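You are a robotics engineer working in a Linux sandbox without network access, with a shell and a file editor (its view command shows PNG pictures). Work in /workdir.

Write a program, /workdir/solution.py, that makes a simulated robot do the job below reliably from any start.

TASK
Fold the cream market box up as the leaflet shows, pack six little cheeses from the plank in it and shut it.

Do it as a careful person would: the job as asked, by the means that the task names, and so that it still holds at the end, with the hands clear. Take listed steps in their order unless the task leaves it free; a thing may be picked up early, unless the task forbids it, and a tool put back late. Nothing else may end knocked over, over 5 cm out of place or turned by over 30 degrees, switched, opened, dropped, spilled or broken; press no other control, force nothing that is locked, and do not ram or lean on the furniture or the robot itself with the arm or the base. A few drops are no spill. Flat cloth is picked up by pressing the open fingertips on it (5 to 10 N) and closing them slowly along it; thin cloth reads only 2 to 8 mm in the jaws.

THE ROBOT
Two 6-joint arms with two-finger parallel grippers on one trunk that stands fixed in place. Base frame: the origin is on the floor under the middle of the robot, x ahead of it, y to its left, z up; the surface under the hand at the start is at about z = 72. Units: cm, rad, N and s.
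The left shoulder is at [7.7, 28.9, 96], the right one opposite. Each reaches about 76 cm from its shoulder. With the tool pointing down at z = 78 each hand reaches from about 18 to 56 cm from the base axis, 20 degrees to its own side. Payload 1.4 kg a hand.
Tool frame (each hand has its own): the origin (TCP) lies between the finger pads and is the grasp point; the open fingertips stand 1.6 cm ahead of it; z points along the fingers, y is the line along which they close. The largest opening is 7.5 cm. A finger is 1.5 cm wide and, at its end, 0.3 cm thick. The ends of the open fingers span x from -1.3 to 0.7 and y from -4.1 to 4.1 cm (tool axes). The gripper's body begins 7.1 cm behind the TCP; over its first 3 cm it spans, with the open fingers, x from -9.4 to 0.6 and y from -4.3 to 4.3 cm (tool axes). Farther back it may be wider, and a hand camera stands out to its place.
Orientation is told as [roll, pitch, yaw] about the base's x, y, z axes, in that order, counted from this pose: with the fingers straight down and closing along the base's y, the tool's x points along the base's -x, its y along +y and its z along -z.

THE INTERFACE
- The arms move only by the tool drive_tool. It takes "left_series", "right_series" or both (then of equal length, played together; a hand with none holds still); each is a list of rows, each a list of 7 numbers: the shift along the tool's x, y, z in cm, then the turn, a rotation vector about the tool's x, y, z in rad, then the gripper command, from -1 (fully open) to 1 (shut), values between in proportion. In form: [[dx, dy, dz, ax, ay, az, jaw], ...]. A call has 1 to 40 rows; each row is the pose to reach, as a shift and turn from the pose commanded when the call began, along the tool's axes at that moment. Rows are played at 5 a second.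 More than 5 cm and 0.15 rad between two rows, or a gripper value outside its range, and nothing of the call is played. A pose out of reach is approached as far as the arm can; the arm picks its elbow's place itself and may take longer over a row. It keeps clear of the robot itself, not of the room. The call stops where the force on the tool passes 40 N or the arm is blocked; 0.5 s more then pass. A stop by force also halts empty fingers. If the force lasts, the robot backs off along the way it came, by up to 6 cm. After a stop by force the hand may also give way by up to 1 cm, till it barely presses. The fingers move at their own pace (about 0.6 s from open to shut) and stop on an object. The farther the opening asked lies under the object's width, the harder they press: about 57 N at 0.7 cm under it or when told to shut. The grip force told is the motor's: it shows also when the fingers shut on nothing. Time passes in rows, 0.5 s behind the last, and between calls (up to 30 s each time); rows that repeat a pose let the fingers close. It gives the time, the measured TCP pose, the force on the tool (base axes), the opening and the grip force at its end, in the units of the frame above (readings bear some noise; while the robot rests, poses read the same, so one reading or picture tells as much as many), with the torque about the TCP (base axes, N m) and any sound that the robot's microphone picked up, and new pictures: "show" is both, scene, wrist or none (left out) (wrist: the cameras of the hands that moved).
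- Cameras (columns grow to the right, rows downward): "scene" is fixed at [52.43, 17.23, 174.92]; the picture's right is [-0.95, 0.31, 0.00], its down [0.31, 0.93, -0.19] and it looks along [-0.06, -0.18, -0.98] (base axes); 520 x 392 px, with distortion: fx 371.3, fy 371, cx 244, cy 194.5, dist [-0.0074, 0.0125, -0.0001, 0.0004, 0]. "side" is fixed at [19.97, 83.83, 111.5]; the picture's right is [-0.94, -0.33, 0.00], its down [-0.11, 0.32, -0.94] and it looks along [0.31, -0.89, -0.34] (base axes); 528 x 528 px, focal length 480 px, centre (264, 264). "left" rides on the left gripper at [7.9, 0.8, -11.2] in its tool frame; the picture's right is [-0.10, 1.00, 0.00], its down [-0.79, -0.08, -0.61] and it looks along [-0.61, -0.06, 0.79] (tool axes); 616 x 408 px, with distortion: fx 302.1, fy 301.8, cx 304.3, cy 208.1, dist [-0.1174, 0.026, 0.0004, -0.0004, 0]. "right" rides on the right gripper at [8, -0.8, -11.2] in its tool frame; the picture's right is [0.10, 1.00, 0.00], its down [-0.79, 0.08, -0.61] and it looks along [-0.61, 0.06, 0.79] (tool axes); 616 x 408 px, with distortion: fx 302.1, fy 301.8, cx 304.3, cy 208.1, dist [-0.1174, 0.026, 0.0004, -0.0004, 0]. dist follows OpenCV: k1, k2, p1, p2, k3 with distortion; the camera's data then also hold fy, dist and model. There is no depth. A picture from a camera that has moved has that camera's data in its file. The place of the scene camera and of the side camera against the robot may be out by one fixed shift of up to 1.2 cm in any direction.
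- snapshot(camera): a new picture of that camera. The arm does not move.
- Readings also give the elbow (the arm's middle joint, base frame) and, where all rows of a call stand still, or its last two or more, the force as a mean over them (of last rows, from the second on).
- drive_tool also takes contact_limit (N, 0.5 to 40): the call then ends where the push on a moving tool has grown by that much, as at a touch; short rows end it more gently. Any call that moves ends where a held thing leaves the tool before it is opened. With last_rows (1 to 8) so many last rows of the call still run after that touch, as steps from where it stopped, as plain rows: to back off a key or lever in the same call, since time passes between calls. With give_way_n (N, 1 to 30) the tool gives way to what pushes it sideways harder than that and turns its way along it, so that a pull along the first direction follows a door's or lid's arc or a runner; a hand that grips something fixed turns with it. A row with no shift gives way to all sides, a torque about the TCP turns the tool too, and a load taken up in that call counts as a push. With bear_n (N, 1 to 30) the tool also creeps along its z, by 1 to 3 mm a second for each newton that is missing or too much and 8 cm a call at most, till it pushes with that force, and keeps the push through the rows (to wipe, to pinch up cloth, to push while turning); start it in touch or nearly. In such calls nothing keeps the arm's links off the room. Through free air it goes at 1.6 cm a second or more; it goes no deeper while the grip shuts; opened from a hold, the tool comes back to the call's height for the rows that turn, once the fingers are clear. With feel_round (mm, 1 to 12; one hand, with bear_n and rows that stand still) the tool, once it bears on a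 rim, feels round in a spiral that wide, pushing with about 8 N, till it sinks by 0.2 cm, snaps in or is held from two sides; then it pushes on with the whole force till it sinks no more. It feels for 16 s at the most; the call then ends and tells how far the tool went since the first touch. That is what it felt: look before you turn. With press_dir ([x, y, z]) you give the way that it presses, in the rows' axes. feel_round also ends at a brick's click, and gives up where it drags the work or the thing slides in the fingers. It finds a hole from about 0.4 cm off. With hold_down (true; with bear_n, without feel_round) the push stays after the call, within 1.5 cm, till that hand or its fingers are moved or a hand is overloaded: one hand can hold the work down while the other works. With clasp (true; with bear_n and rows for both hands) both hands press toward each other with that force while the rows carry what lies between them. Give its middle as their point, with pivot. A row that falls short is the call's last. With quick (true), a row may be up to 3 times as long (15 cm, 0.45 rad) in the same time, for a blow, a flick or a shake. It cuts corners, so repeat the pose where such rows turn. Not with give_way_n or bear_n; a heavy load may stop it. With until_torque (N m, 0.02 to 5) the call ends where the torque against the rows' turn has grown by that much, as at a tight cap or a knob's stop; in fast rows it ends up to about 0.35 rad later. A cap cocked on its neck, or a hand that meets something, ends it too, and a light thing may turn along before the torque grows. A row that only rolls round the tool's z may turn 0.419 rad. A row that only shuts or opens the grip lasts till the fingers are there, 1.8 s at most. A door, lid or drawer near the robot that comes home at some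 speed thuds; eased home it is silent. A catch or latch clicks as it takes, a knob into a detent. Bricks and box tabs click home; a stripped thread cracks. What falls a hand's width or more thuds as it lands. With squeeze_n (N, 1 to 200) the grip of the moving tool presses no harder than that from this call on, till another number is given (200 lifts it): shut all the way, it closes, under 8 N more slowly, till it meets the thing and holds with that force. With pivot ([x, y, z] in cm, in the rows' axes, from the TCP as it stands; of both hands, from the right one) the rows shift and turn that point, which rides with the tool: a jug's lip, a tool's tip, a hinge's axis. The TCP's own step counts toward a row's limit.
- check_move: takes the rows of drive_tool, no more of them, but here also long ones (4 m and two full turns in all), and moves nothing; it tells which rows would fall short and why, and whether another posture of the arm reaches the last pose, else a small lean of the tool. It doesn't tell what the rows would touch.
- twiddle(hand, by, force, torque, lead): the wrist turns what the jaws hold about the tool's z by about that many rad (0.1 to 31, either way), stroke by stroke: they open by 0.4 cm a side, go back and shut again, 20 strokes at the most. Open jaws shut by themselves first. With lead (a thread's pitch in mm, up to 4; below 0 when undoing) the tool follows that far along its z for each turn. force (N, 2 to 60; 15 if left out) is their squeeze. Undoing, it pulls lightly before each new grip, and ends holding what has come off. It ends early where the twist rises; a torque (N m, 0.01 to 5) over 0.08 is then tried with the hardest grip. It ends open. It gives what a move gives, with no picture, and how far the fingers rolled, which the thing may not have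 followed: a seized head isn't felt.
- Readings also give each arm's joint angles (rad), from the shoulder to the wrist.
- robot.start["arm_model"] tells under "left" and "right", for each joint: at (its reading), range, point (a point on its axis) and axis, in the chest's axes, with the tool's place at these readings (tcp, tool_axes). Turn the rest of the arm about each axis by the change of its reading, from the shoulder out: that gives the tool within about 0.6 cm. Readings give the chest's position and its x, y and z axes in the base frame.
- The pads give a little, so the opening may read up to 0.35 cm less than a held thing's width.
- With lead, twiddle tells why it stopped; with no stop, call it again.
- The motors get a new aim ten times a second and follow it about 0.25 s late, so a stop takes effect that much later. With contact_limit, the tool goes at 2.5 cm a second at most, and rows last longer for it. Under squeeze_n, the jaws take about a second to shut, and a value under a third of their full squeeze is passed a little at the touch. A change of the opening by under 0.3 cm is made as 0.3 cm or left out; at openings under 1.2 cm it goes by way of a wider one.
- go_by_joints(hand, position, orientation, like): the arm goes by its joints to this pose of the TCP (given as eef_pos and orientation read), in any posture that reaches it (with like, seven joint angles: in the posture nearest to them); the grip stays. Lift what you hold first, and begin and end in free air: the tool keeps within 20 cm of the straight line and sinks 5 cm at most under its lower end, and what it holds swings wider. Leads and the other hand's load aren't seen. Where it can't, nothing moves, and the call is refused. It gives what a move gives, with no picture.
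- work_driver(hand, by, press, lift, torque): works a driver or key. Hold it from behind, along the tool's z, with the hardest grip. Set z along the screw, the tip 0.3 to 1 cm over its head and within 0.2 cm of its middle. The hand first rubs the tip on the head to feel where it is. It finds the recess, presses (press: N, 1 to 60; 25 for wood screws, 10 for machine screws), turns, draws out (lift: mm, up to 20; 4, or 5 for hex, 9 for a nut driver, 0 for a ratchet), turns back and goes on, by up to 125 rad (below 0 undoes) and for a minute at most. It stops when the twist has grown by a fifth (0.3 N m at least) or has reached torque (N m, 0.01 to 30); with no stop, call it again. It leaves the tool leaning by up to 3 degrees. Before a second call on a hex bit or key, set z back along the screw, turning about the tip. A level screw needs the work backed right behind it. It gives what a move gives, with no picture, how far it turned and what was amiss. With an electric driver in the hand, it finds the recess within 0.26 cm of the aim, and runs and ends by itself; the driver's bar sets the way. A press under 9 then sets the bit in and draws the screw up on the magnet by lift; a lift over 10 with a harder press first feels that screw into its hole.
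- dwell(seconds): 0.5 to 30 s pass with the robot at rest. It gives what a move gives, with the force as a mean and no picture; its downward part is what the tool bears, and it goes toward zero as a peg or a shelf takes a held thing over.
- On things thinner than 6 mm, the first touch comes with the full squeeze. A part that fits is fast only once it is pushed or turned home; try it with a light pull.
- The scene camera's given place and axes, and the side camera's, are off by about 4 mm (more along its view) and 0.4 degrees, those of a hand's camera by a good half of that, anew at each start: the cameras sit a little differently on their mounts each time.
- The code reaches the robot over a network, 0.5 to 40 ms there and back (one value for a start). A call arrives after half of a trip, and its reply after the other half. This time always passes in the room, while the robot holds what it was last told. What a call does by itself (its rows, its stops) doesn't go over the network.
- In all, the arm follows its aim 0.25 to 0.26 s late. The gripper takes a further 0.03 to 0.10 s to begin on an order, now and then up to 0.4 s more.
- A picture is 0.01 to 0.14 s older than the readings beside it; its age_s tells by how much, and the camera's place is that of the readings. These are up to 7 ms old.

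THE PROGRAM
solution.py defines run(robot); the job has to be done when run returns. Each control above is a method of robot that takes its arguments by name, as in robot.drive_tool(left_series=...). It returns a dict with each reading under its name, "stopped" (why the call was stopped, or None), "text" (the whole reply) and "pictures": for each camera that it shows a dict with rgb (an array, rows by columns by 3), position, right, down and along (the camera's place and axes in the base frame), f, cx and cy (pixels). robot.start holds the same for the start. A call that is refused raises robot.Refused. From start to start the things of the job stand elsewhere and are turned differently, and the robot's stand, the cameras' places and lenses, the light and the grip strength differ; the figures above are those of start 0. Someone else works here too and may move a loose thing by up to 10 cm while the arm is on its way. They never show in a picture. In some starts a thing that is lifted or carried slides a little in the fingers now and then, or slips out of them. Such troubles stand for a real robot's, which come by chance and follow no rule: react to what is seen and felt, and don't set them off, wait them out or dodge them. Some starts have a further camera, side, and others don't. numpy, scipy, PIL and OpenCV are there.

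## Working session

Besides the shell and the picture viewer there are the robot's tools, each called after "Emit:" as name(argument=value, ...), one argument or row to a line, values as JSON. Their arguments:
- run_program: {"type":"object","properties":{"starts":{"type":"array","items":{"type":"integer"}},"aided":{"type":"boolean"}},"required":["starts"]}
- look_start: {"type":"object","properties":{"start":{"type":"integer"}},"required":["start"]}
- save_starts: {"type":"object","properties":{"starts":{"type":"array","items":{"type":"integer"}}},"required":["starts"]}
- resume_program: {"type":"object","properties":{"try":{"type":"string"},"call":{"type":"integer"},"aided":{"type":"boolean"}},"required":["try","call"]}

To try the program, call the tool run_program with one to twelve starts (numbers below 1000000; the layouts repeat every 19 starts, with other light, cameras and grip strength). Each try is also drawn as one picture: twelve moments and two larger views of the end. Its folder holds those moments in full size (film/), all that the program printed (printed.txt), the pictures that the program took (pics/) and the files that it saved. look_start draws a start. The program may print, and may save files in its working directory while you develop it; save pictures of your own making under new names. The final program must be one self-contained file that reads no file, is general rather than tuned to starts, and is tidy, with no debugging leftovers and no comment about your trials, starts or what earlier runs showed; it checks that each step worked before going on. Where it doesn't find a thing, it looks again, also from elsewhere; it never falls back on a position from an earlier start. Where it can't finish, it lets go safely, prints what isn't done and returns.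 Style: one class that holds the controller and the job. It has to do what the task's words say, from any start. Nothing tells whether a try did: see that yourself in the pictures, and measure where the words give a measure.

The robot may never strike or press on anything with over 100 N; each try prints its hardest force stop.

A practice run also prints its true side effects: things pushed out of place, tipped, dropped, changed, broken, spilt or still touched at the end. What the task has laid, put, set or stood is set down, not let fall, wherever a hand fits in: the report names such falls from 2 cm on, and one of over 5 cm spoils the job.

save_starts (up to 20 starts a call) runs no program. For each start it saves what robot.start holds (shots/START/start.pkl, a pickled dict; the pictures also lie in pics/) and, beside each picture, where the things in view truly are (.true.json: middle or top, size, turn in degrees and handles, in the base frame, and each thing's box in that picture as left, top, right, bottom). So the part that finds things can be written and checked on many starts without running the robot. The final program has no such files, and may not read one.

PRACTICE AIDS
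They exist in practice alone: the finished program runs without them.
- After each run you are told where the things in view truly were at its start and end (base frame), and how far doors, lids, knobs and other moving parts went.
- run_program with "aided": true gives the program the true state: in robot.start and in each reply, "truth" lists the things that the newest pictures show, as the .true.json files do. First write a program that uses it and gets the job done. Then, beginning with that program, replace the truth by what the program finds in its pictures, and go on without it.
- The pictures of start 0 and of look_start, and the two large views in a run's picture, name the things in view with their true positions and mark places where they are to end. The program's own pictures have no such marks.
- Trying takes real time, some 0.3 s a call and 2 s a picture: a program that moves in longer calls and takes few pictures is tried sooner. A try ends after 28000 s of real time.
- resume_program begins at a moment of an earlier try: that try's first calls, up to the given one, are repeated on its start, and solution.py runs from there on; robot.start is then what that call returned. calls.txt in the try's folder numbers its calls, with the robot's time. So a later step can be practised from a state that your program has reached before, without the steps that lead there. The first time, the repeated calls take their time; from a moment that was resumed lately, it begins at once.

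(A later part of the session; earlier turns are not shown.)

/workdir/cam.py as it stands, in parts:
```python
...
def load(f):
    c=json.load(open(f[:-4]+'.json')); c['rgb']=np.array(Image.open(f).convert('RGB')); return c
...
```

```bash
cd /workdir && cat dev.py && cat vis.py && cat lib.py dry.py clear.py lg crop.py tile.py && ls tmp old runs | head -200
```

```text
# ---------------------------------------------------------------- development only
import pickle, glob, copy, os
np.set_printoptions(precision=2,suppress=True,linewidth=200)
LOG=open('log.txt','w')
def log(*a): print(*a,file=LOG,flush=True)
def f1(v): return '('+' '.join('%.1f'%x for x in v)+')'
def short(k): return ''.join(x[0] for x in k.split()).upper()
class Halt(Exception): pass
KNOWN={0:dict(left=[0.07,-0.64,1.02,-0.59,-0.67,-1.93],right=[-0.16,2.25,-3.37,4.19,2.87,-2.42])}
class Dev(BoxPacker):
    strict=True; hide=()
    def __init__(s,robot,resume=None,known=None):
        s.n=0; s.states={}; s.true={}; s.tag=''; s.tips={h:TIP for h in HANDS}; s.shots=[]; s.tbox=None; s.seen={}
        s.mock='mock' in robot.start
        if resume:
            run,call=resume; s.robot=robot
            s.states={k:v for k,v in pickle.load(open(glob.glob('/workdir/runs/%03d_*/state.pkl'%run)[0],'rb')).items() if k<=call}
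            s.__dict__.update(copy.deepcopy(s.states[call])); s.n=call; s.mock='mock' in robot.start
            s.reply=robot.setpose(s.reply) if s.mock else robot.start
        else:
            super().__init__(robot)
            if known is not None:
                for h in HANDS: s.offsets[h]=np.radians(KNOWN[known][h]); s.resync(h)
        s.note()
    def save(s):
        d={k:v for k,v in s.__dict__.items() if k not in('robot','states','reply','shots')}
        d['reply']={k:v for k,v in s.reply.items() if k not in('pictures','text','arm_model','truth')}
        s.states[s.n]=copy.deepcopy(d)
    def finish(s):
        pickle.dump(s.states,open('state.pkl','wb')); pickle.dump(s.shots,open('shots.pkl','wb'))
    def note(s,reply=None):
        t=(reply or s.reply).get('truth'); s.seen={}; s.cheeses_true=[]
        for x in (t['things'] if isinstance(t,dict) else t) if t else []:
            if x['name']=='cream market box': s.tbox=x
            if x['name']=='little cheese': s.cheeses_true.append(x)
            if 'now' in x: s.seen[x['name'][17:]]=x['now']
        s.true.update(s.seen)
    def truth(s):
        if s.mock and s.n: return
        s.origin=np.array([*s.tbox['centre'][:2],TABLE]); s.yaw=s.tbox['yaw']+90
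        s.angles.update(s.seen)
    def call(s,control,**a):
        super().call(control,**a); s.n+=1; s.note()
    def snap(s,*cams):
        for c in cams:
            r=s.robot.snapshot(camera=c); s.n+=1; s.note(r); s.keep(r); s.save()
    def keep(s,r=None):
        s.shots.append(dict(n=s.n,pictures=(r or s.reply)['pictures'],reply={k:v for k,v in s.reply.items() if k not in('pictures','text')},true=dict(s.true),seen=dict(s.seen),box=s.tbox,angles=dict(s.angles),origin=s.origin.copy(),yaw=s.yaw))
    def status(s):
        if not s.tbox or s.mock: return ''
        return ' B%s%+.0f/%d '%(f1(s.to_box(s.tbox['centre'])[:2]),s.tbox['yaw']+90-s.yaw,s.tbox['tilt'])+' '.join('%s=%.0f'%(short(k),v) for k,v in s.seen.items() if abs(v)>1.4 and short(k) not in s.hide)
    def wait(s,t):
        s.call('dwell',seconds=t); s.save()
    def move(s,left=None,right=None,tag='',**k):
        ok=super().move(left,right,**k); t=''
        for h,w in zip(HANDS,(left,right)):
            if not w: continue
            p=s.where(h,w[-1].tip); t+=' %s%s d%s F%s'%(h[0],f1(p),f1(p-w[-1].point),f1(rz(-s.yaw)@s.reply[h+'_force']))
            g=s.reply[h+'_grip_width']
            if abs(g-s.widths[h])>.12: t+=' w%.2f'%g
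        extra=[l for l in s.reply['text'].split('\n') if not l.startswith(('time','left_','right_','chest','truth','stop')) and 'joints allow' not in l and 'picture' not in l]
        log('%d %s'%(s.n,tag)+t+s.status(),s.reply['stopped'] or '',*extra)
        if s.reply.get('pictures'): s.keep()
        s.save()
        if not ok and s.strict and not s.reply['stopped'] and not s.mock: raise Halt
        return ok
import numpy as np, cv2
from scipy.spatial.transform import Rotation as Rot
def rot(axis,deg): return Rot.from_rotvec(np.radians(deg)*np.array(axis,float)).as_matrix()
def mirror(p): return [(u,-v) for u,v in p]
def whole(p): return p+mirror(p)[::-1]
THICK=.3
EAR=[(6.8,9.95),(12.6,9.95),(12.6,13.25),(10.7,14.3),(6.8,14.3)]
WING=[(12.7,9.2),(24.65,9.2),(23.25,13.25),(17.2,13.25),(14.9,11.98),(13.37,10.58)]
SIDE=[(-6.8,9.65),(6.8,9.65),(6.8,14.52),(-6.8,14.52)]
FEAR=[(-6.8,9.95),(-12.75,9.95),(-12.75,13.25),(-10.8,14.3),(-6.8,14.3)]
PANELS={
 'base':(None,None,None,whole([(-7.15,9.65),(7.15,9.65)])),
 'LS':('base',(0,9.65),(1,0,0),SIDE),'RS':('base',(0,-9.65),(-1,0,0),mirror(SIDE)),
 'LFE':('LS',(-6.8,0),(0,1,0),FEAR),'RFE':('RS',(-6.8,0),(0,1,0),mirror(FEAR)),
 'LBE':('LS',(6.8,0),(0,-1,0),EAR),'RBE':('RS',(6.8,0),(0,-1,0),mirror(EAR)),
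 'FW':('base',(-7.15,0),(0,1,0),whole([(-12.05,9.65),(-7.15,9.65)])),
 'WT':('FW',(-12.05,0),(0,1,0),whole([(-12.75,9.35),(-12.05,9.35)])),
 'IW':('WT',(-12.75,0),(0,1,0),whole([(-17.45,3.7),(-17.75,3.8),(-17.75,6.8),(-17.45,6.9),(-17.45,9.1),(-12.75,9.35)])),
 'BW':('base',(7.15,0),(0,-1,0),whole([(7.15,9.65),(12.1,9.65)])),
 'L':('BW',(12.1,0),(0,-1,0),whole([(12.1,9.2),(25.35,9.2)])),
 'LLW':('L',(0,9.2),(1,0,0),WING),'RLW':('L',(0,-9.2),(-1,0,0),mirror(WING)),
 'LF':('L',(25.35,0),(0,-1,0),whole([(25.35,8.65),(29.5,7.45)]))}
def frames(ang):
    F={}
    for k,(par,piv,ax,_) in PANELS.items():
        if par is None: F[k]=(np.eye(3),np.array([0,0,THICK/2])); continue
        R,t=F[par]; Q=rot(ax,ang.get(k,0)); c=np.array([*piv,0.])
        F[k]=(R@Q,t+R@(c-Q@c))
    return F
def inside(poly,p):
    a=np.array(poly); b=np.roll(a,-1,0); x,y=p[:,:1],p[:,1:2]
    cross=((a[:,1]>y)!=(b[:,1]>y))&(x<(b[:,0]-a[:,0])*(y-a[:,1])/(b[:,1]-a[:,1]+1e-12)+a[:,0])
    return cross.sum(1)%2==1
def outline(step=.5):
    S={}
    for k,(_,_,_,poly) in PANELS.items():
        a=np.array(poly,float); out=[]
        for p,q in zip(a,np.roll(a,-1,0)):
            L=np.linalg.norm(q-p); n=int(round(L/step))
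            if L<.65: continue
            d=(q-p)/L; m=np.array([d[1],-d[0]])
            if inside(poly,((p+q)/2+.02*m)[None])[0]: m=-m
            for s in (np.arange(n)+.5)/n:
                x=p+(q-p)*s; kind=0
                for k2,(_,_,_,p2) in PANELS.items():
                    if k2!=k and inside(p2,(x+.05*m)[None])[0]: kind=2 if PANELS[k][0]==k2 else 3 if PANELS[k2][0]==k else kind
                    elif k2!=k and kind==0 and inside(p2,(x+.4*m)[None])[0]: kind=1
                out.append([*x,*m,kind])
        S[k]=np.array(out)
    slots=[[u,s*v,m,0,1] for s in(1,-1) for v in np.arange(3.9,6.8,.4) for u,m in((-6.7,1),(-6.2,-1))]+[[-6.45,s*v,0,s*m,0] for s in(1,-1) for v,m in((3.5,1),(7.1,-1))]*2
    S['base']=np.vstack([S['base'],slots])
    return S
OUT=outline()
def project(c,q):
    d=c.get('dist',[0]*5); x=q[...,0]/q[...,2];y=q[...,1]/q[...,2];r=x*x+y*y;k=1+d[0]*r+d[1]*r*r
    return np.stack([(x*k+2*d[2]*x*y+d[3]*(r+2*x*x))*c['f']+c['cx'],(y*k+d[2]*(r+2*y*y)+2*d[3]*x*y)*c.get('fy',c['f'])+c['cy']],-1)
def campose(c):
    U,_,V=np.linalg.svd(np.array([c['right'],c['down'],c['along']]).T); return np.array(c['position'],float),U@V
def fitflat(c,p,R,sig=(1.5,.07),ranges=(30,20,12,8,5,3,3),draw=None):
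    """camera pose (p,R) in the box frame refined on the flat blank"""
    S=np.vstack([s[s[:,4]<2] for s in OUT.values()])
    X=np.c_[S[:,:2],np.full(len(S),THICK)]; N=np.c_[S[:,2:4],np.zeros(len(S))]
    im=c['rgb'].astype(np.float32); B=np.log(cv2.GaussianBlur(im[...,2],(0,0),.7)+12); Rr=np.log(cv2.GaussianBlur(im[...,0],(0,0),.7)+12)
    grey=cv2.dilate(((Rr-B<.13)&(im[...,0]<140)).astype(np.uint8),np.ones((5,5)))
    x=np.zeros(6); h,w=B.shape
    def P(x,X): return project(c,(X-p-x[:3])@(Rot.from_rotvec(x[3:]).as_matrix()@R))
    for rg in ranges:
        q=(X-p-x[:3])@(Rot.from_rotvec(x[3:]).as_matrix()@R)
        u=P(x,X); t=P(x,X+.05*np.cross(N,[0,0,1]))-u; n=np.c_[t[:,1],-t[:,0]]; n/=np.linalg.norm(n,axis=1)[:,None]
        n*=np.sign(((P(x,X+.05*N)-u)*n).sum(1))[:,None]
        ok=(q[:,2]>3)&(np.hypot(q[:,0],q[:,1])<1.5*q[:,2])&(u[:,0]>3)&(u[:,0]<w-4)&(u[:,1]>3)&(u[:,1]<h-4)&((S[:,4]==0)|(rg<9))
        s=np.arange(-rg-2,rg+2.1,.5); m=(u[:,None]+n[:,None]*s[None,:,None]).astype(np.float32)
        get=lambda I,f=cv2.INTER_LINEAR:cv2.remap(I,m[...,0],m[...,1],f,borderMode=cv2.BORDER_REPLICATE)
        b=get(B); lin=np.exp(b); g=(lin[:,:-4]-lin[:,4:])/(lin[:,:-4]+lin[:,4:])*2; g2=(lin[:,:-4]-lin[:,4:])*(g>.1)*(get(grey,cv2.INTER_NEAREST)[:,2:-2]==0)
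        g2[:,[0,-1]]=0
        i=(g2*np.exp(-.5*(s[2:-2]/rg)**2)).argmax(1).clip(1,g.shape[1]-2); k=np.arange(len(i)); ok&=g2[k,i]>4
        a0,a1,a2=g2[k,i-1],g2[k,i],g2[k,i+1]; off=s[2:-2][i]+.5*np.clip(.5*(a0-a2)/np.minimum(a0-2*a1+a2,-1e-6),-1,1)
        tg=(u+n*off[:,None])[ok]; n=n[ok]; Xo=X[ok]
        for it in range(4):
            r=((P(x,Xo)-tg)*n).sum(1); J=np.stack([(((P(x+1e-4*e,Xo)-tg)*n).sum(1)-r)/1e-4 for e in np.eye(6)],1)
            sc=max(.6,rg/4); W=1/(1+(r/sc)**2)**2/sc**2/8; Pr=np.diag(1/np.repeat(sig,3)**2)
            x-=np.linalg.solve(J.T@(J*W[:,None])+Pr,J.T@(W*r)+Pr@x)
    if draw is not None:
        for a,rr in zip(tg,r): cv2.circle(draw,(int(a[0]+.5),int(a[1]+.5)),1,(0,255,0) if abs(rr)<1 else (255,0,0),-1)
    return p+x[:3],Rot.from_rotvec(x[3:]).as_matrix()@R,dict(n=int((abs(r)<1).sum()),tot=len(r),rms=float(np.median(abs(r))) if len(r) else 9,X=Xo,r=r,N=N[ok],cov=np.linalg.inv(J.T@(J*W[:,None])+Pr))
import os,pickle,types
_d=os.getcwd(); os.chdir('/workdir/tmp')
exec(''.join(open('/workdir/'+f).read() for f in('p_head.py','p_motion.py','p_vision.py','p_job.py') if os.path.exists('/workdir/'+f)))
os.chdir(_d); np.set_printoptions(precision=2,suppress=True,linewidth=200)
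def make(n=0):
    r=types.SimpleNamespace(start=pickle.load(open(f'/workdir/shots/{n}/start.pkl','rb'))); return BoxPacker(r)
def margin(c,h,ways,full=False):
    """smallest joint margin in degrees (negative: out of reach)"""
    arm=c.arms[h]; rng=arm['range'].copy(); wide=rng+np.array([-.7,.7]); wide[2,0]=.03; arm['range']=wide; worst=(999,)
    for w in ways:
        R=rz(c.yaw)@w.turn; p=c.to_world(w.point)-R@np.array(w.tip)
        s=arm['points'][0]; q=np.array([.5,.9,1.1,1.3,1.57,0]); best=None
        for q0 in(-.6,0,.6):
            q[0]=q0; qq,e=c.inverse(h,p,R,q.copy()); m=np.degrees(np.minimum(qq-rng[:,0],rng[:,1]-qq)); m[2]=np.degrees(rng[2,1]-qq[2]) if qq[2]>.1 else -1
            v=(m.min() if e<.1 else -90,int(m.argmin()),qq)
            if best is None or v[0]>best[0]: best=v
            if v[0]>0: break
        if best[0]<worst[0]: worst=best
    arm['range']=rng
    return worst if full else '%4.0f:%d'%worst[:2]
"""dry run of solution.py on ideal arms: catches crashes and rows out of reach"""
import sys,pickle,json,runpy,os,numpy as np
sys.path.insert(0,'/workdir')
from kin import *
n=int(sys.argv[1]) if len(sys.argv)>1 else 0
exec(open('/workdir/clear.py').read())
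class K:
    def forward(s,h,q): return ARM[h].fk(q,True)
class Robot:
    class Refused(Exception): pass
    def __init__(s):
        s.start=pickle.load(open(f'/workdir/shots/{n}/start.pkl','rb')); s.start['truth']=json.load(open(f'/workdir/shots/{n}/pics/000_scene.true.json'))['things']
        s.start['mock']=1; s.d=dict(s.start); s.k=0; s.sync(); s.d['truth']=None
    def sync(s):
        s.P={h:(np.array(s.d[h+'_eef_pos']),rpy(*s.d[h+'_orientation'])) for h in ARM}; s.q={h:np.array(s.d[h+'_joint angles'])[[0,1,3,4,5,6]] for h in ARM}
    def drive_tool(s,**k):
        s.k+=1; s.d=dict(s.d); tr={h:[(s.q[h],s.d[h+'_grip_width'])] for h in ARM}
        for h in ARM:
            rows=k.get(h+'_series')
            if not rows: continue
            assert len(rows)<=40; p0,Q=s.P[h]; bad=0; prev=np.zeros(7); near=99
            for i,r in enumerate(rows):
                r=np.array(r)
                if np.linalg.norm(r[:3]-prev[:3])>5 or (Rot.from_rotvec(prev[3:6]).inv()*Rot.from_rotvec(r[3:6])).magnitude()>.15: print('call',s.k,h,'row',i,'too long')
                prev=r; p,R=p0+Q@r[:3],Q@Rot.from_rotvec(r[3:6]).as_matrix(); s.q[h],e=ARM[h].ik(p,R,s.q[h])
                tr[h].append((s.q[h],(1-r[6])*3.75))
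                if e>bad: bad=e; at=(i,p.round(1),s.q[h].round(2))
            if bad>.1: print('call',s.k,h,'short by %.1f'%bad,*at)
            s.P[h]=(p,R); s.d[h+'_eef_pos']=list(p); s.d[h+'_orientation']=list(Rot.from_matrix(R@R0).as_euler('xyz')); s.d[h+'_grip_width']=max(.23,(1-rows[-1][6])*3.75)
            s.d[h+'_joint angles']=list(np.insert(s.q[h],2,0))
        N=max(map(len,tr.values())); W={}
        for i in range(1,N):
            S={h:spheres(K(),h,*tr[h][min(i,len(tr[h])-1)]) for h in ARM}
            for h in ARM:
                if len(tr[h])>1:
                    g,a=body_gap(*S[h]); W[h]=min(W.get(h,(99,)),(round(g,1),NAMES[a],i))
                    q=tr[h][i][0]; m=np.degrees(np.minimum(q-ARM[h].rng[:,0],ARM[h].rng[:,1]-q)); m[2]-=12; W[h+' joint']=min(W.get(h+' joint',(99,)),(round(m.min()/3,1),'j%d'%m.argmin(),i))
                    X,kk=S[h]; z=X[:,2]-72-np.array([-9,1,2.5,1.5,3.5,4,4,4])[kk]; W[h+' table']=min(W.get(h+' table',(99,)),(round(z.min()+2,1),NAMES[kk[z.argmin()]],i))
            g,a,b=arm_gap(*S['left'],*S['right']); W['arms']=min(W.get('arms',(99,)),(round(g-1,1),NAMES[a]+'-'+NAMES[b],i))
        t=' '.join('%s %.1f %s @%d;'%(h,*w) for h,w in W.items() if w[0]<3)
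        if t: print('call',s.k,t)
        s.d['pictures']={}; s.d['text']=''; return s.d
    def setpose(s,reply):
        s.d.update(reply); s.sync(); return s.d
    def dwell(s,**k): s.k+=1; return s.d
    def snapshot(s,camera): s.k+=1; return {'pictures':{},'text':''}
os.makedirs('/workdir/tmp/dry',exist_ok=True); os.chdir('/workdir/tmp/dry')
import warnings; warnings.simplefilter('ignore')
runpy.run_path('/workdir/solution.py')['run'](Robot()); print('dry ok')
# sphere model of the robot's self-collision guard (planning aid only)
NAMES='tip flank rail cam cyl motor wrist fore'.split()
def spheres(c,h,q,w=7.5,mo=3.):
    p,R,P,A=c.forward(h,q); s=1 if h=='left' else -1
    T=[((0,w/2,.5),0),((0,-w/2,.5),0),((-7.5,3.5,-8),1),((-7.5,-3.5,-8),1),((-3,0,-4),0),((-1,4,-9),2),((-1,-4,-9),2),((8.5,.8*s,-11.7),3),((4,.4*s,-13.5),3),((-4.5,0,-12),4),((-4.5,0,-17),4)]
    X=[p+R@np.array(t) for t,_ in T]+[P[4],P[4]-mo*A[4],P[3]]+[P[3]+(P[2]-P[3])*f for f in(.2,.4,.6,.8)]
    return np.array(X),np.array([k for _,k in T]+[5,5,6,7,7,7,7])
def body_gap(X,k):
    r=np.array([0,0,-1,0,.1,1.7,3.1,2.8])
    dx=np.maximum(X[:,0]-20.8,0); dz=np.maximum(np.maximum(80.5-X[:,2],X[:,2]-90.3),0)
    d=np.where((dx>0)|(dz>0),np.hypot(dx,dz),X[:,0]-20.8)-r[k]
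    return d.min(),k[d.argmin()]
RAD=np.array([1.8,1.9,1,1.3,2.6,3.7,5,4.3])
def arm_gap(X,k,Y,l,par=None):
    par=RAD if par is None else par
    d=np.linalg.norm(X[:,None]-Y[None],axis=2)-par[k][:,None]-par[l][None]; i,j=np.unravel_index(d.argmin(),d.shape)
    return d[i,j],k[i],l[j]
#!/bin/bash
d=$(ls -d /workdir/runs/* | tail -1); echo $d; cut -c1-${1:-230} $d/log.txt; tail -n 5 $d/printed.txt 2>/dev/null
import glob,sys
from PIL import Image
d=sorted(glob.glob('/workdir/runs/*'))[-1]
box=tuple(map(int,sys.argv[1].split(','))) if len(sys.argv)>1 else (120,140,380,380)
fs=sorted(glob.glob(d+'/pics/*side.png'))
k=float(sys.argv[2]) if len(sys.argv)>2 else 1.4; w,h=int((box[2]-box[0])*k),int((box[3]-box[1])*k)
ims=[Image.open(f).crop(box).resize((w,h),Image.LANCZOS) for f in fs]
c=min(4,len(ims))
W=Image.new('RGB',(w*c,h*((len(ims)+c-1)//c)))
for i,m in enumerate(ims): W.paste(m,(i%c*w,i//c*h))
W.save('/workdir/tmp/t.png')
import sys
from PIL import Image, ImageDraw
# tile.py out cols scale rot files...
out,cols,sc,rot=sys.argv[1],int(sys.argv[2]),float(sys.argv[3]),int(sys.argv[4])
fs=sys.argv[5:]
ims=[Image.open(f).convert('RGB') for f in fs]
ims=[i.rotate(rot,expand=True).resize((int(i.width*sc),int(i.height*sc)),Image.LANCZOS) for i in ims]
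w=max(i.width for i in ims);h=max(i.height for i in ims)
W=Image.new('RGB',(w*cols,h*((len(ims)+cols-1)//cols)))
for k,i in enumerate(ims):
    ImageDraw.Draw(i).text((3,3),fs[k].split('/')[-1],fill=(0,255,0))
    W.paste(i,((k%cols)*w,(k//cols)*h))
W.save(out)
old:
base.py
boot.py
dry.py
mk.sh
p_job_fork.py
vis.py

runs:
002_start0
003_start4
004_start8
005_start0
006_start0
007_start0
008_start0
009_start0
010_start0
011_start0
012_start0
013_start0
014_start0
015_start0
016_start0
017_start0
018_start0
019_start0
020_start0
021_start0
022_start0
023_start0
024_start0
024_start5
025_start0
026_start0
027_start0
028_start0
029_start0
030_start0
031_start0
032_start0
033_start0
034_start0
035_start0
036_start0
037_start0
038_start0
039_start0
040_start0
041_start0
042_start0
043_start0
044_start0
045_start0
046_start0
047_start0
047_start1
047_start2
048_start0
049_start0
050_start0
051_start0
052_start0
053_start0
054_start0
055_start0
056_start0
057_start0
058_start0
059_start0
060_start0
061_start0
062_start0

tmp:
L_005_left.png
L_006_left.png
L_007_left.png
L_008_left.png
L_012_left.png
L_013_left.png
L_015_left.png
L_016_left.png
all_scene.png
calfit.pkl
calfit.py
calmod.py
calmod2.py
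chk.py
dry
ear1.py
fr.py
ident.py
lag.py
log.txt
o.png
p2.py
p3.py
p4.py
p5.py
p6.py
p7.py
pack.txt
r.py
r1.py
r2.py
refine.py
s.png
s0_left.png
s0_right.png
s0_scene.png
s0_side.png
t.png
tipcal.pkl
tips.py
tips2.py
```

View /workdir/start0/pics/000_scene.png

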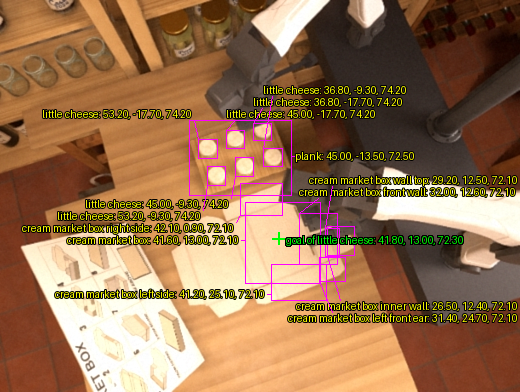

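```bash
cd /workdir && cat tmp/calmod2.py; echo ------; cat tmp/tips2.py; echo ------; cat tmp/calfit.py; echo -----; ls runs/062_start0 runs/062_start0/pics | head -60; tail -3 runs/062_start0/calls.txt; ls -ld --time-style=full-iso runs/05[5-9]* runs/06*; for d in runs/0*; do echo -n "$(basename $d):$(ls $d/pics 2>/dev/null | grep -c -E '(left|right).png') "; done
```

```text
import sys,pickle; sys.path.insert(0,'/workdir')
import os; os.chdir('/workdir/tmp')
exec(open('/workdir/vis.py').read()); exec(open('/workdir/base.py').read())
out=pickle.load(open('calfit.pkl','rb')); T=pickle.load(open('tipcal.pkl','rb'))
sc=np.array([1,1,1,20,20,20.]); blocks=[]
for run,(rows,o,B) in out.items():
    am=pickle.load(open('/workdir/shots/%s/start.pkl'%run[9:],'rb'))['arm_model']
    for h in H:
        a=Arm(am[h]); t=T[int(run[9:]),h]-[0,0,.1]
        for r in rows:
            if r['h']!=h or r['n']<.8*r['tot'] or r['n']<120: continue
            q=np.array(r['l'][h+'_joint angles'])[[0,1,3,4,5,6]]; p,R,P,A=a.fk(q,True); pt=np.array(r['l'][h+'_eef_pos']); pc=r['pc']+r['Rc']@t
            w=Rot.from_matrix(B@r['R']@r['Rc'].T).as_rotvec(); d=o+B@r['p']-pc+np.cross(w,pt-pc)
            J=np.vstack([np.cross(A,p-P).T,A.T])
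            ms=[(P[2],1.2,2),(P[3],.8,3),(P[4],.4,4),(p-12*R[:,2],.8,6)]
            tau=np.array([sum(np.cross(x-P[i],[0,0,-m*.0981])@A[i] for x,m,k in ms if k>i) for i in range(6)])
            blocks.append((len(set(b[0] for b in blocks)|{(run,h)})-1 and (run,h) or (run,h),np.r_[d,w],J,tau,pt-o,q))
keys=list(dict.fromkeys(b[0] for b in blocks)); runs=list(out)
for mode in('none','grav','grav+sign'):
    M=[];Y=[]
    for k,y,J,tau,r,q in blocks:
        m=np.zeros((6,24+6+12)); i=keys.index(k); m[:,6*i:6*i+6]=J; j=24+3*runs.index(k[0]); m[:2,j:j+2]=-np.eye(2); m[:,j+2]=-np.r_[np.cross([0,0,1],r),0,0,1]
        if 'grav' in mode: m[:,30:36]=J*tau
        if 'sign' in mode: m[:,36:]=J*np.tanh(tau/.15)
        M.append(m*sc[:,None]);Y.append(y*sc)
    M=np.array(M);Y=np.array(Y); W=np.ones(len(Y)); pr=np.r_[[.06]*24,[.05,.05,.006]*2,[.01]*3,[.03]*3,[.01]*6]
    for it in range(6):
        A_=(M*W[:,None,None]).reshape(-1,42); x=np.linalg.solve(A_.T@A_/.01+np.diag(1/pr**2),A_.T@(Y*W[:,None]).ravel()/.01); e=Y-M@x; W=1/np.sqrt(1+(e**2).mean(1)/.02)
    print(mode,'grav',np.degrees(x[30:36]),'sign',np.degrees(x[36:]),'box',x[24:30])
    for i,k in enumerate(keys):
        ee=e[[b[0]==k for b in blocks]]/sc; m=1.48*np.median(abs(ee),0); print('  ',k,len(ee),np.degrees(x[6*i:6*i+6]),m[:3],np.degrees(m[3:]),'max',abs(ee).max(0)[:3])
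print(np.array([b[3] for b in blocks]).mean(0),np.array([b[3] for b in blocks]).std(0)); print(a.rng)
------
import sys,pickle,os; os.chdir('/workdir/tmp')
exec(open('/workdir/vis.py').read()); exec(open('/workdir/base.py').read())
def apex(c,u0):
    x0,y0=int(u0[0])-25,int(u0[1])-25
    g=cv2.GaussianBlur(c['rgb'][y0:y0+56,x0:x0+51,0].astype(np.float32),(0,0),.6); g=cv2.resize(g,None,fx=4,fy=4,interpolation=cv2.INTER_CUBIC)
    lo=np.percentile(g[-40:],15); res=None; th=lo+30
    for it in range(2):
        n,lab,st,_=cv2.connectedComponentsWithStats((g<th).astype(np.uint8)); k=1+np.argmax([(lab[-30:]==i).sum() for i in range(1,n)])
        ys,xs=np.nonzero(lab==k); y=ys.min(); x=xs[ys<y+8].mean()
        th=(np.median(g[y+16:y+28,int(x)-3:int(x)+4])+np.median(g[max(y-20,0):max(y-10,1),int(x)-8:int(x)+9]))/2
    return np.array([x0+(x+.5)/4-.5,y0+y/4-.5])
T={}
for n in range(19):
    s=pickle.load(open(f'/workdir/shots/{n}/start.pkl','rb'))
    for h in H:
        c=s['pictures'][h]; pc,Rc=campose(c); p=np.array(s[h+'_eef_pos']); R=rpy(*s[h+'_orientation'])
        X=np.array([(p+R@[.6,y,1.6]-pc)@Rc for y in(-3.9,3.9)]); U=np.array([apex(c,u) for u in project(c,X)])
        t=np.zeros(3)
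        for it in range(4):
            r=(project(c,X-t)-U).ravel(); J=np.stack([((project(c,X-t-1e-4*e)-U).ravel()-r)/1e-4 for e in np.eye(3)],1); t-=np.linalg.lstsq(J,r,rcond=None)[0]
        T[n,h]=t; print(n,h[0],t,'%.1f'%abs(r).max(),end=' | ')
    print()
for h in H: A=np.array([T[n,h] for n in range(19)]); print(h,A.mean(0),A.std(0))
pickle.dump(T,open('tipcal.pkl','wb'))
------
import sys,pickle; sys.path.insert(0,'/workdir')
import os; os.chdir('/workdir/tmp')
exec(open('/workdir/vis.py').read()); exec(open('/workdir/base.py').read())
out={}
for run in ('024_start0','024_start5'):
    data,sc,o,B=pickle.load(open(f'/workdir/runs/{run}/cal.pkl','rb')); rows=[]
    for h,l,c in data:
        pc,Rc=campose(c); best=None
        for k in range(6):
            rg=np.random.default_rng(k); dR=Rot.from_rotvec(rg.normal(size=3)*.03*(k>0)).as_matrix()
            p1,R1,i=fitflat(c,B.T@(pc-o),dR@B.T@Rc)
            if best is None or i['n']>best[2]['n']: best=(p1,R1,i)
            if i['n']>.85*i['tot'] and i['n']>150: break
        p1,R1,i=best
        rows.append(dict(h=h,l=l,pc=pc,Rc=Rc,p=p1,R=R1,n=i['n'],tot=i['tot'],cov=i['cov']))
        print(run[-1],h[0],i['n'],i['tot'],(o+B@p1-pc),np.degrees(Rot.from_matrix(B@R1@Rc.T).as_rotvec()),np.array(l[h+'_joint angles'])[[0,1,3,4,5,6]]) if len(rows)%4==0 else 0
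    out[run]=(rows,o,B)
pickle.dump(out,open('calfit.pkl','wb'))
-----
runs/062_start0:
calls.txt
film
film.png
log.txt
pics
printed.txt
shots.pkl
solution.py
state.pkl

runs/062_start0/pics:
199_scene.json
199_scene.png
202_right.json
202_right.png
210_right.json
210_right.png
219_right.json
219_right.png
228_right.json
228_right.png
236_right.json
236_right.png
245_right.json
245_right.png
267_side.json
267_side.png
270_side.json
270_side.png
278_side.json
278_side.png
223 655.2 s dwell
224 657.4 s drive_tool
225 657.4 s snapshot
drwxr-xr-x 4 agent agent 4096 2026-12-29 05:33:48.341132955 +0000 runs/055_start0
drwxr-xr-x 4 agent agent 4096 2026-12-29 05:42:36.597152262 +0000 runs/056_start0
drwxr-xr-x 4 agent agent 4096 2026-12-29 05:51:31.197171801 +0000 runs/057_start0
drwxr-xr-x 4 agent agent 4096 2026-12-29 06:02:05.109194970 +0000 runs/058_start0
drwxr-xr-x 4 agent agent 4096 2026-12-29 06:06:46.901205269 +0000 runs/059_start0
drwxr-xr-x 4 agent agent 4096 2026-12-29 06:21:47.173238174 +0000 runs/060_start0
drwxr-xr-x 4 agent agent 4096 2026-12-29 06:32:47.933262324 +0000 runs/061_start0
drwxr-xr-x 4 agent agent 4096 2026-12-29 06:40:56.977280198 +0000 runs/062_start0
002_start0:10 003_start4:11 004_start8:16 005_start0:12 006_start0:15 007_start0:43 008_start0:18 009_start0:8 010_start0:3 011_start0:3 012_start0:13 013_start0:12 014_start0:12 015_start0:13 016_start0:13 017_start0:15 018_start0:4 019_start0:7 020_start0:4 021_start0:0 022_start0:1 023_start0:1 024_start0:46 024_start5:46 025_start0:3 026_start0:3 027_start0:2 028_start0:1 029_start0:0 030_start0:2 031_start0:5 032_start0:0 033_start0:0 034_start0:1 035_start0:1 036_start0:2 037_start0:1 038_start0:0 039_start0:0 040_start0:0 041_start0:0 042_start0:0 043_start0:0 044_start0:0 045_start0:0 046_start0:0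 047_start0:2 047_start1:2 047_start2:2 048_start0:0 049_start0:0 050_start0:0 051_start0:0 052_start0:0 053_start0:0 054_start0:0 055_start0:0 056_start0:0 057_start0:6 058_start0:0 059_start0:0 060_start0:0 061_start0:0 062_start0:6 
```

```bash
cd /workdir && python3 tile.py tmp/t.png 5 0.6 0 $(for i in 0 1 2 3 4 5 6 7 8 9 10 11 12 13 14 15 16 17 18; do echo shots/$i/pics/000_scene.png; done); python3 - <<'E'
import json,pickle,numpy as np
for i in range(19):
    s=pickle.load(open(f'/workdir/shots/{i}/start.pkl','rb')); T=json.load(open(f'/workdir/shots/{i}/pics/000_scene.true.json'))['things']
    b=[t for t in T if t['name']=='cream market box'][0]; p=[t for t in T if t['name']=='plank'][0]
    c=s['pictures']['scene']
    print(i,b['centre'],round(b['yaw']+90),p['centre'],p['yaw'],np.round(c['position'],0),round(c['f']),c['rgb'].shape,s['pictures']['left']['rgb'].shape,round(s['pictures']['left']['f']),'side' in s['pictures'],np.round(s['left_eef_pos']),np.round(s['right_eef_pos']))
E
```

```text
0 [41.6, 13.0, 72.1] 2 [45.0, -13.5, 72.5] -90.0 [ 52.  17. 175.] 371 (392, 520, 3) (408, 616, 3) 302 True [32. 11. 99.] [ 36. -17.  93.]Traceback (most recent call last):
  File "<stdin>", line 4, in <module>
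IndexError: list index out of range
```

```bash
cd /workdir && python3 - <<'E'
import json,pickle,numpy as np
for i in range(19):
    s=pickle.load(open(f'/workdir/shots/{i}/start.pkl','rb')); T=json.load(open(f'/workdir/shots/{i}/pics/000_scene.true.json'))['things']
    b=[t for t in T if t['name']=='cream market box']; p=[t for t in T if t['name']=='plank']
    c=s['pictures']['scene']
    print(i,b and (b[0]['centre'],round(b[0]['yaw']+90)),p and (p[0]['centre'],p[0]['yaw']),np.round(c['position'],0),round(c['f']),c['rgb'].shape[:2],s['pictures']['left']['rgb'].shape[:2],round(s['pictures']['left']['f']),'side' in s['pictures'],np.round(s['left_eef_pos']),np.round(s['right_eef_pos']))
E
python3 tmp/calmod2.py 2>&1 | tail -22; python3 tmp/tips2.py | tail -12; sed -n '/def body/,$p' runs/024_start0/solution.py; sed -n '/def job/,$p' runs/024_start0/solution.py | head -50
```

```text
0 ([41.6, 13.0, 72.1], 2) ([45.0, -13.5, 72.5], -90.0) [ 52.  17. 175.] 371 (392, 520) (408, 616) 302 True [32. 11. 99.] [ 36. -17.  93.]
1 ([44.5, 17.4, 72.1], 3) [] [ 36.  28. 169.] 433 (392, 520) (408, 616) 302 True [37. 15. 93.] [ 29. -17. 101.]
2 ([41.8, 14.7, 72.1], 3) [] [ 31.  29. 170.] 441 (392, 520) (408, 616) 302 True [32. 11. 93.] [ 31. -14. 101.]
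3 ([44.2, 13.5, 72.1], 4) ([45.0, -13.5, 72.5], -90.0) [ 25.  -7. 205.] 509 (392, 520) (408, 616) 302 True [31. 12. 98.] [ 39. -21.  93.]
4 ([44.7, 12.8, 72.1], 24) ([44.0, -13.5, 72.5], -94.0) [ 32.  37. 168.] 438 (392, 520) (408, 616) 302 True [26.  8. 98.] [ 30. -14.  98.]
5 ([45.1, 16.6, 72.1], -1) ([41.8, -13.5, 72.5], -93.0) [ 35.  21. 176.] 417 (392, 520) (408, 616) 302 True [32.  9. 96.] [ 35. -18.  96.]
6 ([46.2, 13.8, 72.1], 7) ([46.3, -13.5, 72.5], -94.0) [ 38.  27. 169.] 481 (392, 520) (408, 616) 302 True [27.  6. 97.] [ 29. -17.  99.]
7 ([41.6, 15.3, 72.1], 24) ([45.0, -13.5, 72.5], -90.0) [ 19.  32. 203.] 550 (392, 520) (408, 616) 302 True [32. 11. 98.] [ 30. -15.  98.]
8 ([43.4, 14.0, 72.1], 3) [] [ 27.  46. 200.] 550 (392, 520) (408, 616) 302 True [37. 13. 93.] [ 29. -16.  99.]
9 ([43.1, 13.3, 72.1], 7) ([45.0, -13.5, 72.5], -90.0) [ 36.   8. 175.] 438 (392, 520) (408, 616) 302 True [ 26.   9. 100.] [ 29. -17.  98.]
10 ([43.0, 12.1, 72.1], 14) ([43.1, -13.6, 72.5], -86.0) [ 31.  21. 174.] 423 (392, 520) (408, 616) 302 True [32.  8. 93.] [ 35. -19.  93.]
11 ([44.1, 17.1, 72.1], 8) ([45.0, -13.5, 72.5], -90.0) [ 16.  28. 205.] 550 (392, 520) (408, 616) 302 True [33.  8. 93.] [ 34. -20.  97.]
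12 ([43.2, 17.0, 72.1], -23) ([44.5, -13.5, 72.5], -100.0) [ 12.  34. 200.] 550 (392, 520) (408, 616) 302 True [ 31.  13. 100.] [ 36. -15.  93.]
13 ([41.6, 14.1, 72.1], 13) ([44.0, -13.5, 72.5], -91.0) [ 36.  36. 169.] 442 (392, 520) (408, 616) 302 True [26.  7. 98.] [ 30. -14.  98.]
14 ([45.7, 16.7, 72.1], 30) ([45.0, -13.5, 72.5], -90.0) [ 29.  31. 175.] 440 (392, 520) (408, 616) 302 True [32.  9. 93.] [ 30. -14.  97.]
15 ([48.2, 17.1, 72.1], 16) ([42.6, -13.5, 72.5], -92.0) [ 22.  22. 172.] 472 (392, 520) (408, 616) 302 True [32.  9. 97.] [ 32. -23.  96.]
16 ([41.3, 18.6, 72.1], -31) ([45.0, -13.5, 72.5], -90.0) [ 36.  15. 171.] 435 (392, 520) (408, 616) 302 True [32. 10. 93.] [ 41. -24.  93.]
17 ([41.6, 15.8, 72.1], -3) ([42.5, -13.5, 72.5], -97.0) [ 31.  15. 171.] 441 (392, 520) (408, 616) 302 True [32. 10. 93.] [ 36. -16.  93.]
18 ([42.3, 17.7, 72.1], -15) ([41.7, -13.8, 72.5], -76.0) [ 31.  19. 172.] 423 (392, 520) (408, 616) 302 True [31. 13. 99.] [ 30. -15. 101.]
Traceback (most recent call last):
  File "/workdir/tmp/calmod2.py", line 3, in <module>
    exec(open('/workdir/vis.py').read()); exec(open('/workdir/base.py').read())
                                               ~~~~^^^^^^^^^^^^^^^^^^^^
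FileNotFoundError: [Errno 2] No such file or directory: '/workdir/base.py'Traceback (most recent call last):
  File "/workdir/tmp/tips2.py", line 2, in <module>
    exec(open('/workdir/vis.py').read()); exec(open('/workdir/base.py').read())
                                               ~~~~^^^^^^^^^^^^^^^^^^^^
FileNotFoundError: [Errno 2] No such file or directory: '/workdir/base.py'
```

View /workdir/tmp/t.png

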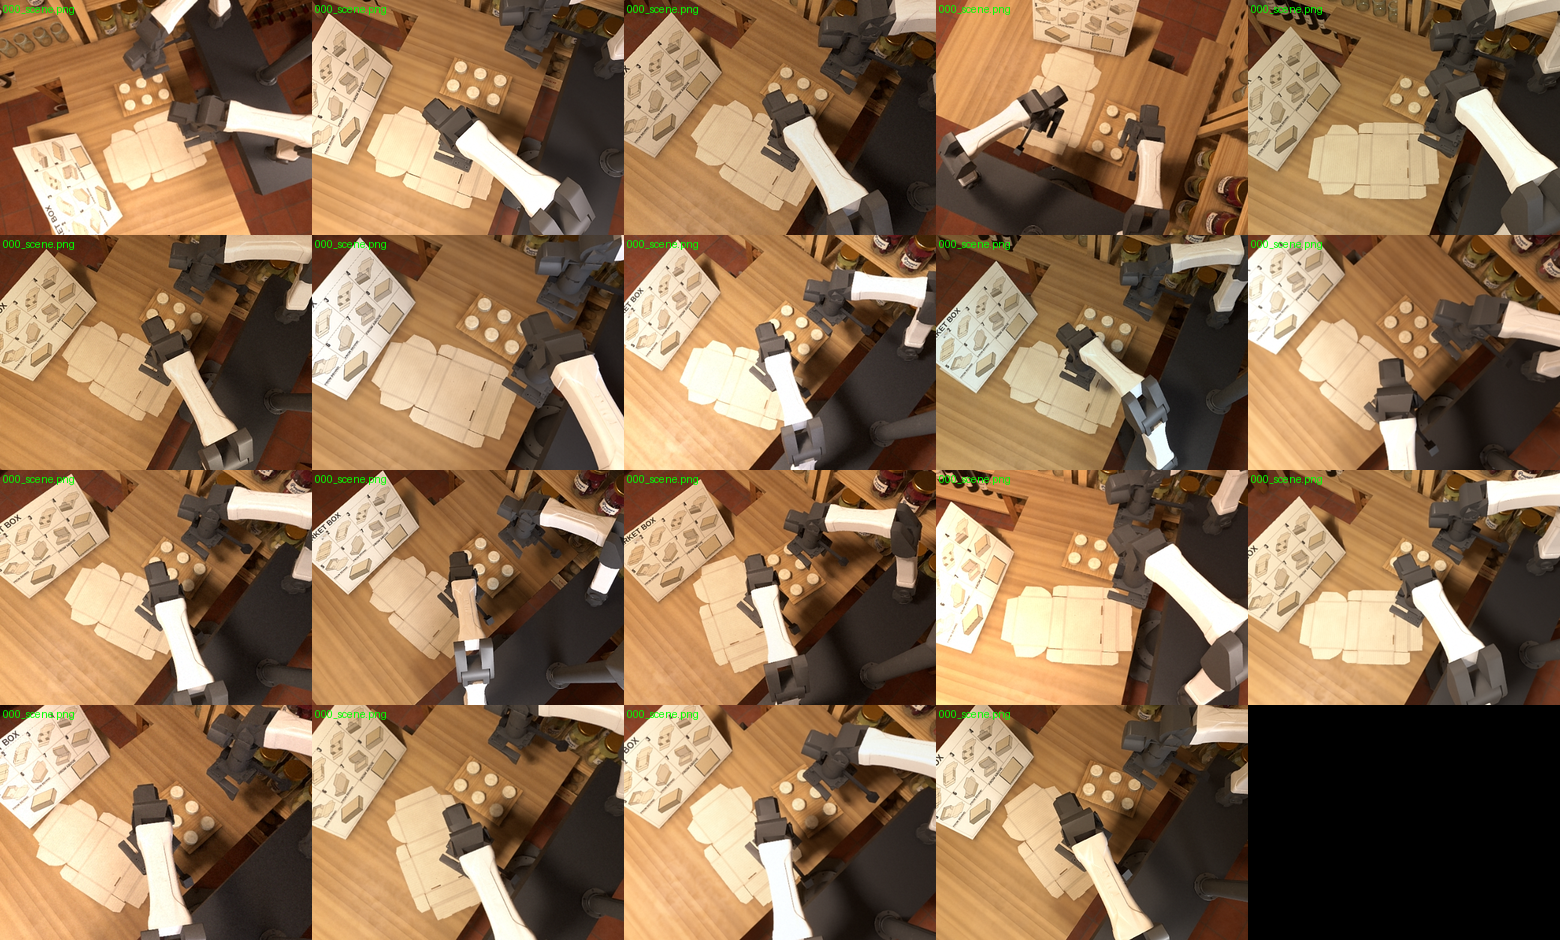

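```bash
cd /workdir && sed -i 's#/workdir/base.py#/workdir/old/base.py#' tmp/calmod2.py tmp/tips2.py tmp/calfit.py; python3 tmp/calmod2.py 2>&1 | tail -22; python3 tmp/tips2.py | tail -21; tail -32 runs/024_start0/solution.py; cat start0/pics/000_left.json | head -c 900
```

```text
none grav [0. 0. 0. 0. 0. 0.] sign [0. 0. 0. 0. 0. 0.] box [-0.18 -0.11 -0.01 -0.16 -0.11 -0.  ]
   ('024_start0', 'left') 21 [ 0.1  -0.59  0.77 -0.68 -0.68 -1.87] [0.13 0.08 0.05] [0.18 0.22 0.27] max [0.34 0.2  0.16]
   ('024_start0', 'right') 21 [-0.16  2.32 -3.6   4.28  2.79 -2.49] [0.35 0.28 0.16] [0.36 0.34 0.22] max [0.83 0.98 1.08]
   ('024_start5', 'left') 22 [ 0.58 -0.24  0.22 -0.01  1.09  0.14] [0.14 0.13 0.07] [0.13 0.31 0.15] max [0.27 0.29 0.14]
   ('024_start5', 'right') 15 [ 0.12  0.65 -0.52  1.68  2.49  2.75] [0.21 0.23 0.12] [0.29 0.17 0.22] max [0.28 0.28 0.24]
grav grav [ 0.    0.01 -0.08  1.14 -0.31  0.96] sign [0. 0. 0. 0. 0. 0.] box [-0.17 -0.11 -0.01 -0.12 -0.09 -0.  ]
   ('024_start0', 'left') 21 [ 0.07 -0.64  1.02 -0.59 -0.67 -1.93] [0.05 0.11 0.04] [0.24 0.19 0.13] max [0.29 0.19 0.17]
   ('024_start0', 'right') 21 [-0.16  2.25 -3.37  4.19  2.87 -2.42] [0.23 0.2  0.14] [0.39 0.31 0.25] max [0.74 0.92 1.07]
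   ('024_start5', 'left') 22 [ 0.52 -0.25  0.41  0.07  1.08  0.11] [0.09 0.11 0.08] [0.18 0.14 0.15] max [0.23 0.31 0.11]
   ('024_start5', 'right') 15 [ 0.07  0.76 -0.67  1.7   2.53  2.69] [0.1  0.12 0.1 ] [0.21 0.25 0.14] max [0.23 0.26 0.25]
grav+sign grav [ 0.    0.01 -0.08  1.32 -0.8   0.82] sign [ 0.    0.05 -0.07 -0.08  0.17  0.03] box [-0.17 -0.11 -0.01 -0.12 -0.09 -0.  ]
   ('024_start0', 'left') 21 [ 0.07 -0.7   1.09 -0.59 -0.66 -1.93] [0.06 0.11 0.04] [0.22 0.17 0.15] max [0.3  0.18 0.16]
   ('024_start0', 'right') 21 [-0.15  2.18 -3.3   4.19  2.88 -2.41] [0.26 0.21 0.14] [0.37 0.31 0.25] max [0.74 0.93 1.07]
   ('024_start5', 'left') 22 [ 0.51 -0.31  0.46  0.07  1.09  0.1 ] [0.09 0.1  0.07] [0.22 0.15 0.16] max [0.23 0.32 0.11]
   ('024_start5', 'right') 15 [ 0.07  0.72 -0.65  1.73  2.54  2.69] [0.1  0.1  0.09] [0.19 0.3  0.16] max [0.24 0.26 0.25]
[ 0.   10.14  4.79  0.12  0.14 -0.04] [0.   1.83 0.36 0.28 0.28 0.09]
[[-2.58  3.02]
 [-1.54  2.06]
 [ 0.03  3.05]
 [-1.54  1.54]
 [ 0.03  3.11]
 [-2.06  2.06]]
0 l [-0.16  0.    0.73] 0.5 | 0 r [ 0.11  0.09 -0.12] 0.2 | 
1 l [ 0.19 -0.41  0.24] 0.1 | 1 r [-0.02  0.04 -0.08] 0.2 | 
2 l [ 0.12 -0.1  -0.02] 0.2 | 2 r [0.18 0.11 0.05] 0.1 | 
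3 l [ 0.36 -0.    0.28] 0.3 | 3 r [ 0.06 -0.13  0.38] 0.1 | 
4 l [ 0.04 -0.13  0.44] 0.2 | 4 r [-0.1  -0.06 -0.04] 0.7 | 
5 l [0.17 0.25 0.44] 0.1 | 5 r [-0.02 -0.07  0.75] 0.2 | 
6 l [ 0.18  0.03 -0.01] 0.0 | 6 r [-0.    0.05  0.22] 0.0 | 
7 l [0.08 0.13 0.16] 0.3 | 7 r [0.2  0.09 0.25] 0.0 | 
8 l [-0.21 -0.31  0.23] 0.1 | 8 r [-0.33  0.02  0.29] 0.1 | 
9 l [ 0.22 -0.05  0.38] 0.2 | 9 r [-0.17  0.16  0.38] 0.0 | 
10 l [-0.06  0.   -0.05] 0.3 | 10 r [-0.09 -0.02 -0.07] 0.0 | 
11 l [ 0.17 -0.22  0.38] 0.3 | 11 r [-0.11 -0.12  0.27] 0.2 | 
12 l [ 0.01 -0.1   0.34] 0.5 | 12 r [-0.13  0.81 -0.96] 13.2 | 
13 l [-0.14 -0.   -0.  ] 0.1 | 13 r [0.13 0.11 0.17] 0.3 | 
14 l [ 0.16 -0.07 -0.09] 0.1 | 14 r [-0.06 -0.38  0.63] 0.2 | 
15 l [0.06 0.06 0.05] 0.2 | 15 r [ 0.07 -0.14 -0.13] 0.1 | 
16 l [-0.24  0.11 -0.31] 0.3 | 16 r [ 0.15 -0.02 -0.08] 0.1 | 
17 l [ 0.18 -0.09  0.22] 0.2 | 17 r [-0.11  0.06  0.17] 0.2 | 
18 l [-0.09  0.16 -0.08] 0.0 | 18 r [-0.26  0.02  0.3 ] 0.1 | 
left [ 0.05 -0.04  0.17] [0.16 0.16 0.24]
right [-0.03  0.03  0.13] [0.14 0.22 0.35]
    """tool pointing toward azimuth az (deg), tilt from vertical; spin about its own axis counted from base yaw 0"""
    return Rz(az)@Ry(-tilt)@Rz(spin-az)
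def run(robot):
    c=C(robot); c.frame(); rng=np.random.default_rng(1); data=[]
    park={'left':((30,45,97),rpy(0,0,0),7.5),'right':((30,-42,97),rpy(0,0,0),7.5)}
    c.go(left=[park['left']],right=[park['right']])
    sc=robot.snapshot(camera='scene')['pictures']['scene']
    for h,sg in (('left',1),('right',-1)):
        a=c.arm[h]; n=0
        while n<22:
            x=np.array([rng.uniform(-12,14),rng.uniform(-14,14),rng.uniform(9,20)])
            R=lean(rng.uniform(-180,180),rng.uniform(0,50),rng.uniform(-90,90))
            p,Rw,_=c.T(h,x,R); q,e=a.ik(p,Rw)
            if e>.02 or (q<a.rng[:,0]+.15).any() or (q>a.rng[:,1]-.15).any() or abs(q[4])>1.35 and 0: continue
            cam=p+Rw@[8,0,-11.2]; d=Rw@[-.61,0,.79]; wr=p-18*Rw[:,2]
            if d[2]>-.55 or min(cam[0],wr[0])<27 or cam[2]<80: continue
            hit=c.B.T@(cam+d*(72-cam[2])/d[2]-c.o)
            if abs(hit[0]-4)>14 or abs(hit[1])>10: continue
            ok=True; qq=None
            for pp,RR,_ in c.rows(h,[(p,Rw,7.5)],3,.12):
                qq,e=a.ik(pp,RR,qq if qq is not None else np.array(c.last[h+'_joint angles'])[[0,1,3,4,5,6]]); ok&=e<.02
            if not ok: continue
            n+=1
            try: c.go(**{h:[(p,Rw,[7.5,0,3][n%3])]},show='wrist')
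            except Stop: c.sync(h)
            data.append((h,{k:v for k,v in c.last.items() if k not in('pictures','text')},c.last['pictures'][h]))
        c.go(**{h:[(np.array([36,sg*22,95.]),rpy(0,0,0),7.5),park[h]]})
    pickle.dump((data,sc,c.o,c.B),open('cal.pkl','wb'))
_run=run
def run(robot):
    try: _run(robot)
    except Stop: pass
{"position": [23.43, 12.22, 109.55], "right": [0.0988, 0.9952, 0.0032], "down": [0.7821, -0.0795, 0.6181], "along": [0.6153, -0.0585, -0.7861], "f": 302.1, "cx": 304.3, "cy": 208.1, "fy": 301.8, "dist": [-0.1174, 0.026, 0.0004, -0.0004, 0], "model": "radial", "age_s": 0.076}
```

```bash
cd /workdir && python3 tile.py tmp/t.png 3 0.8 180 runs/062_start0/pics/2*_right.png
```

```text
(no output)
```

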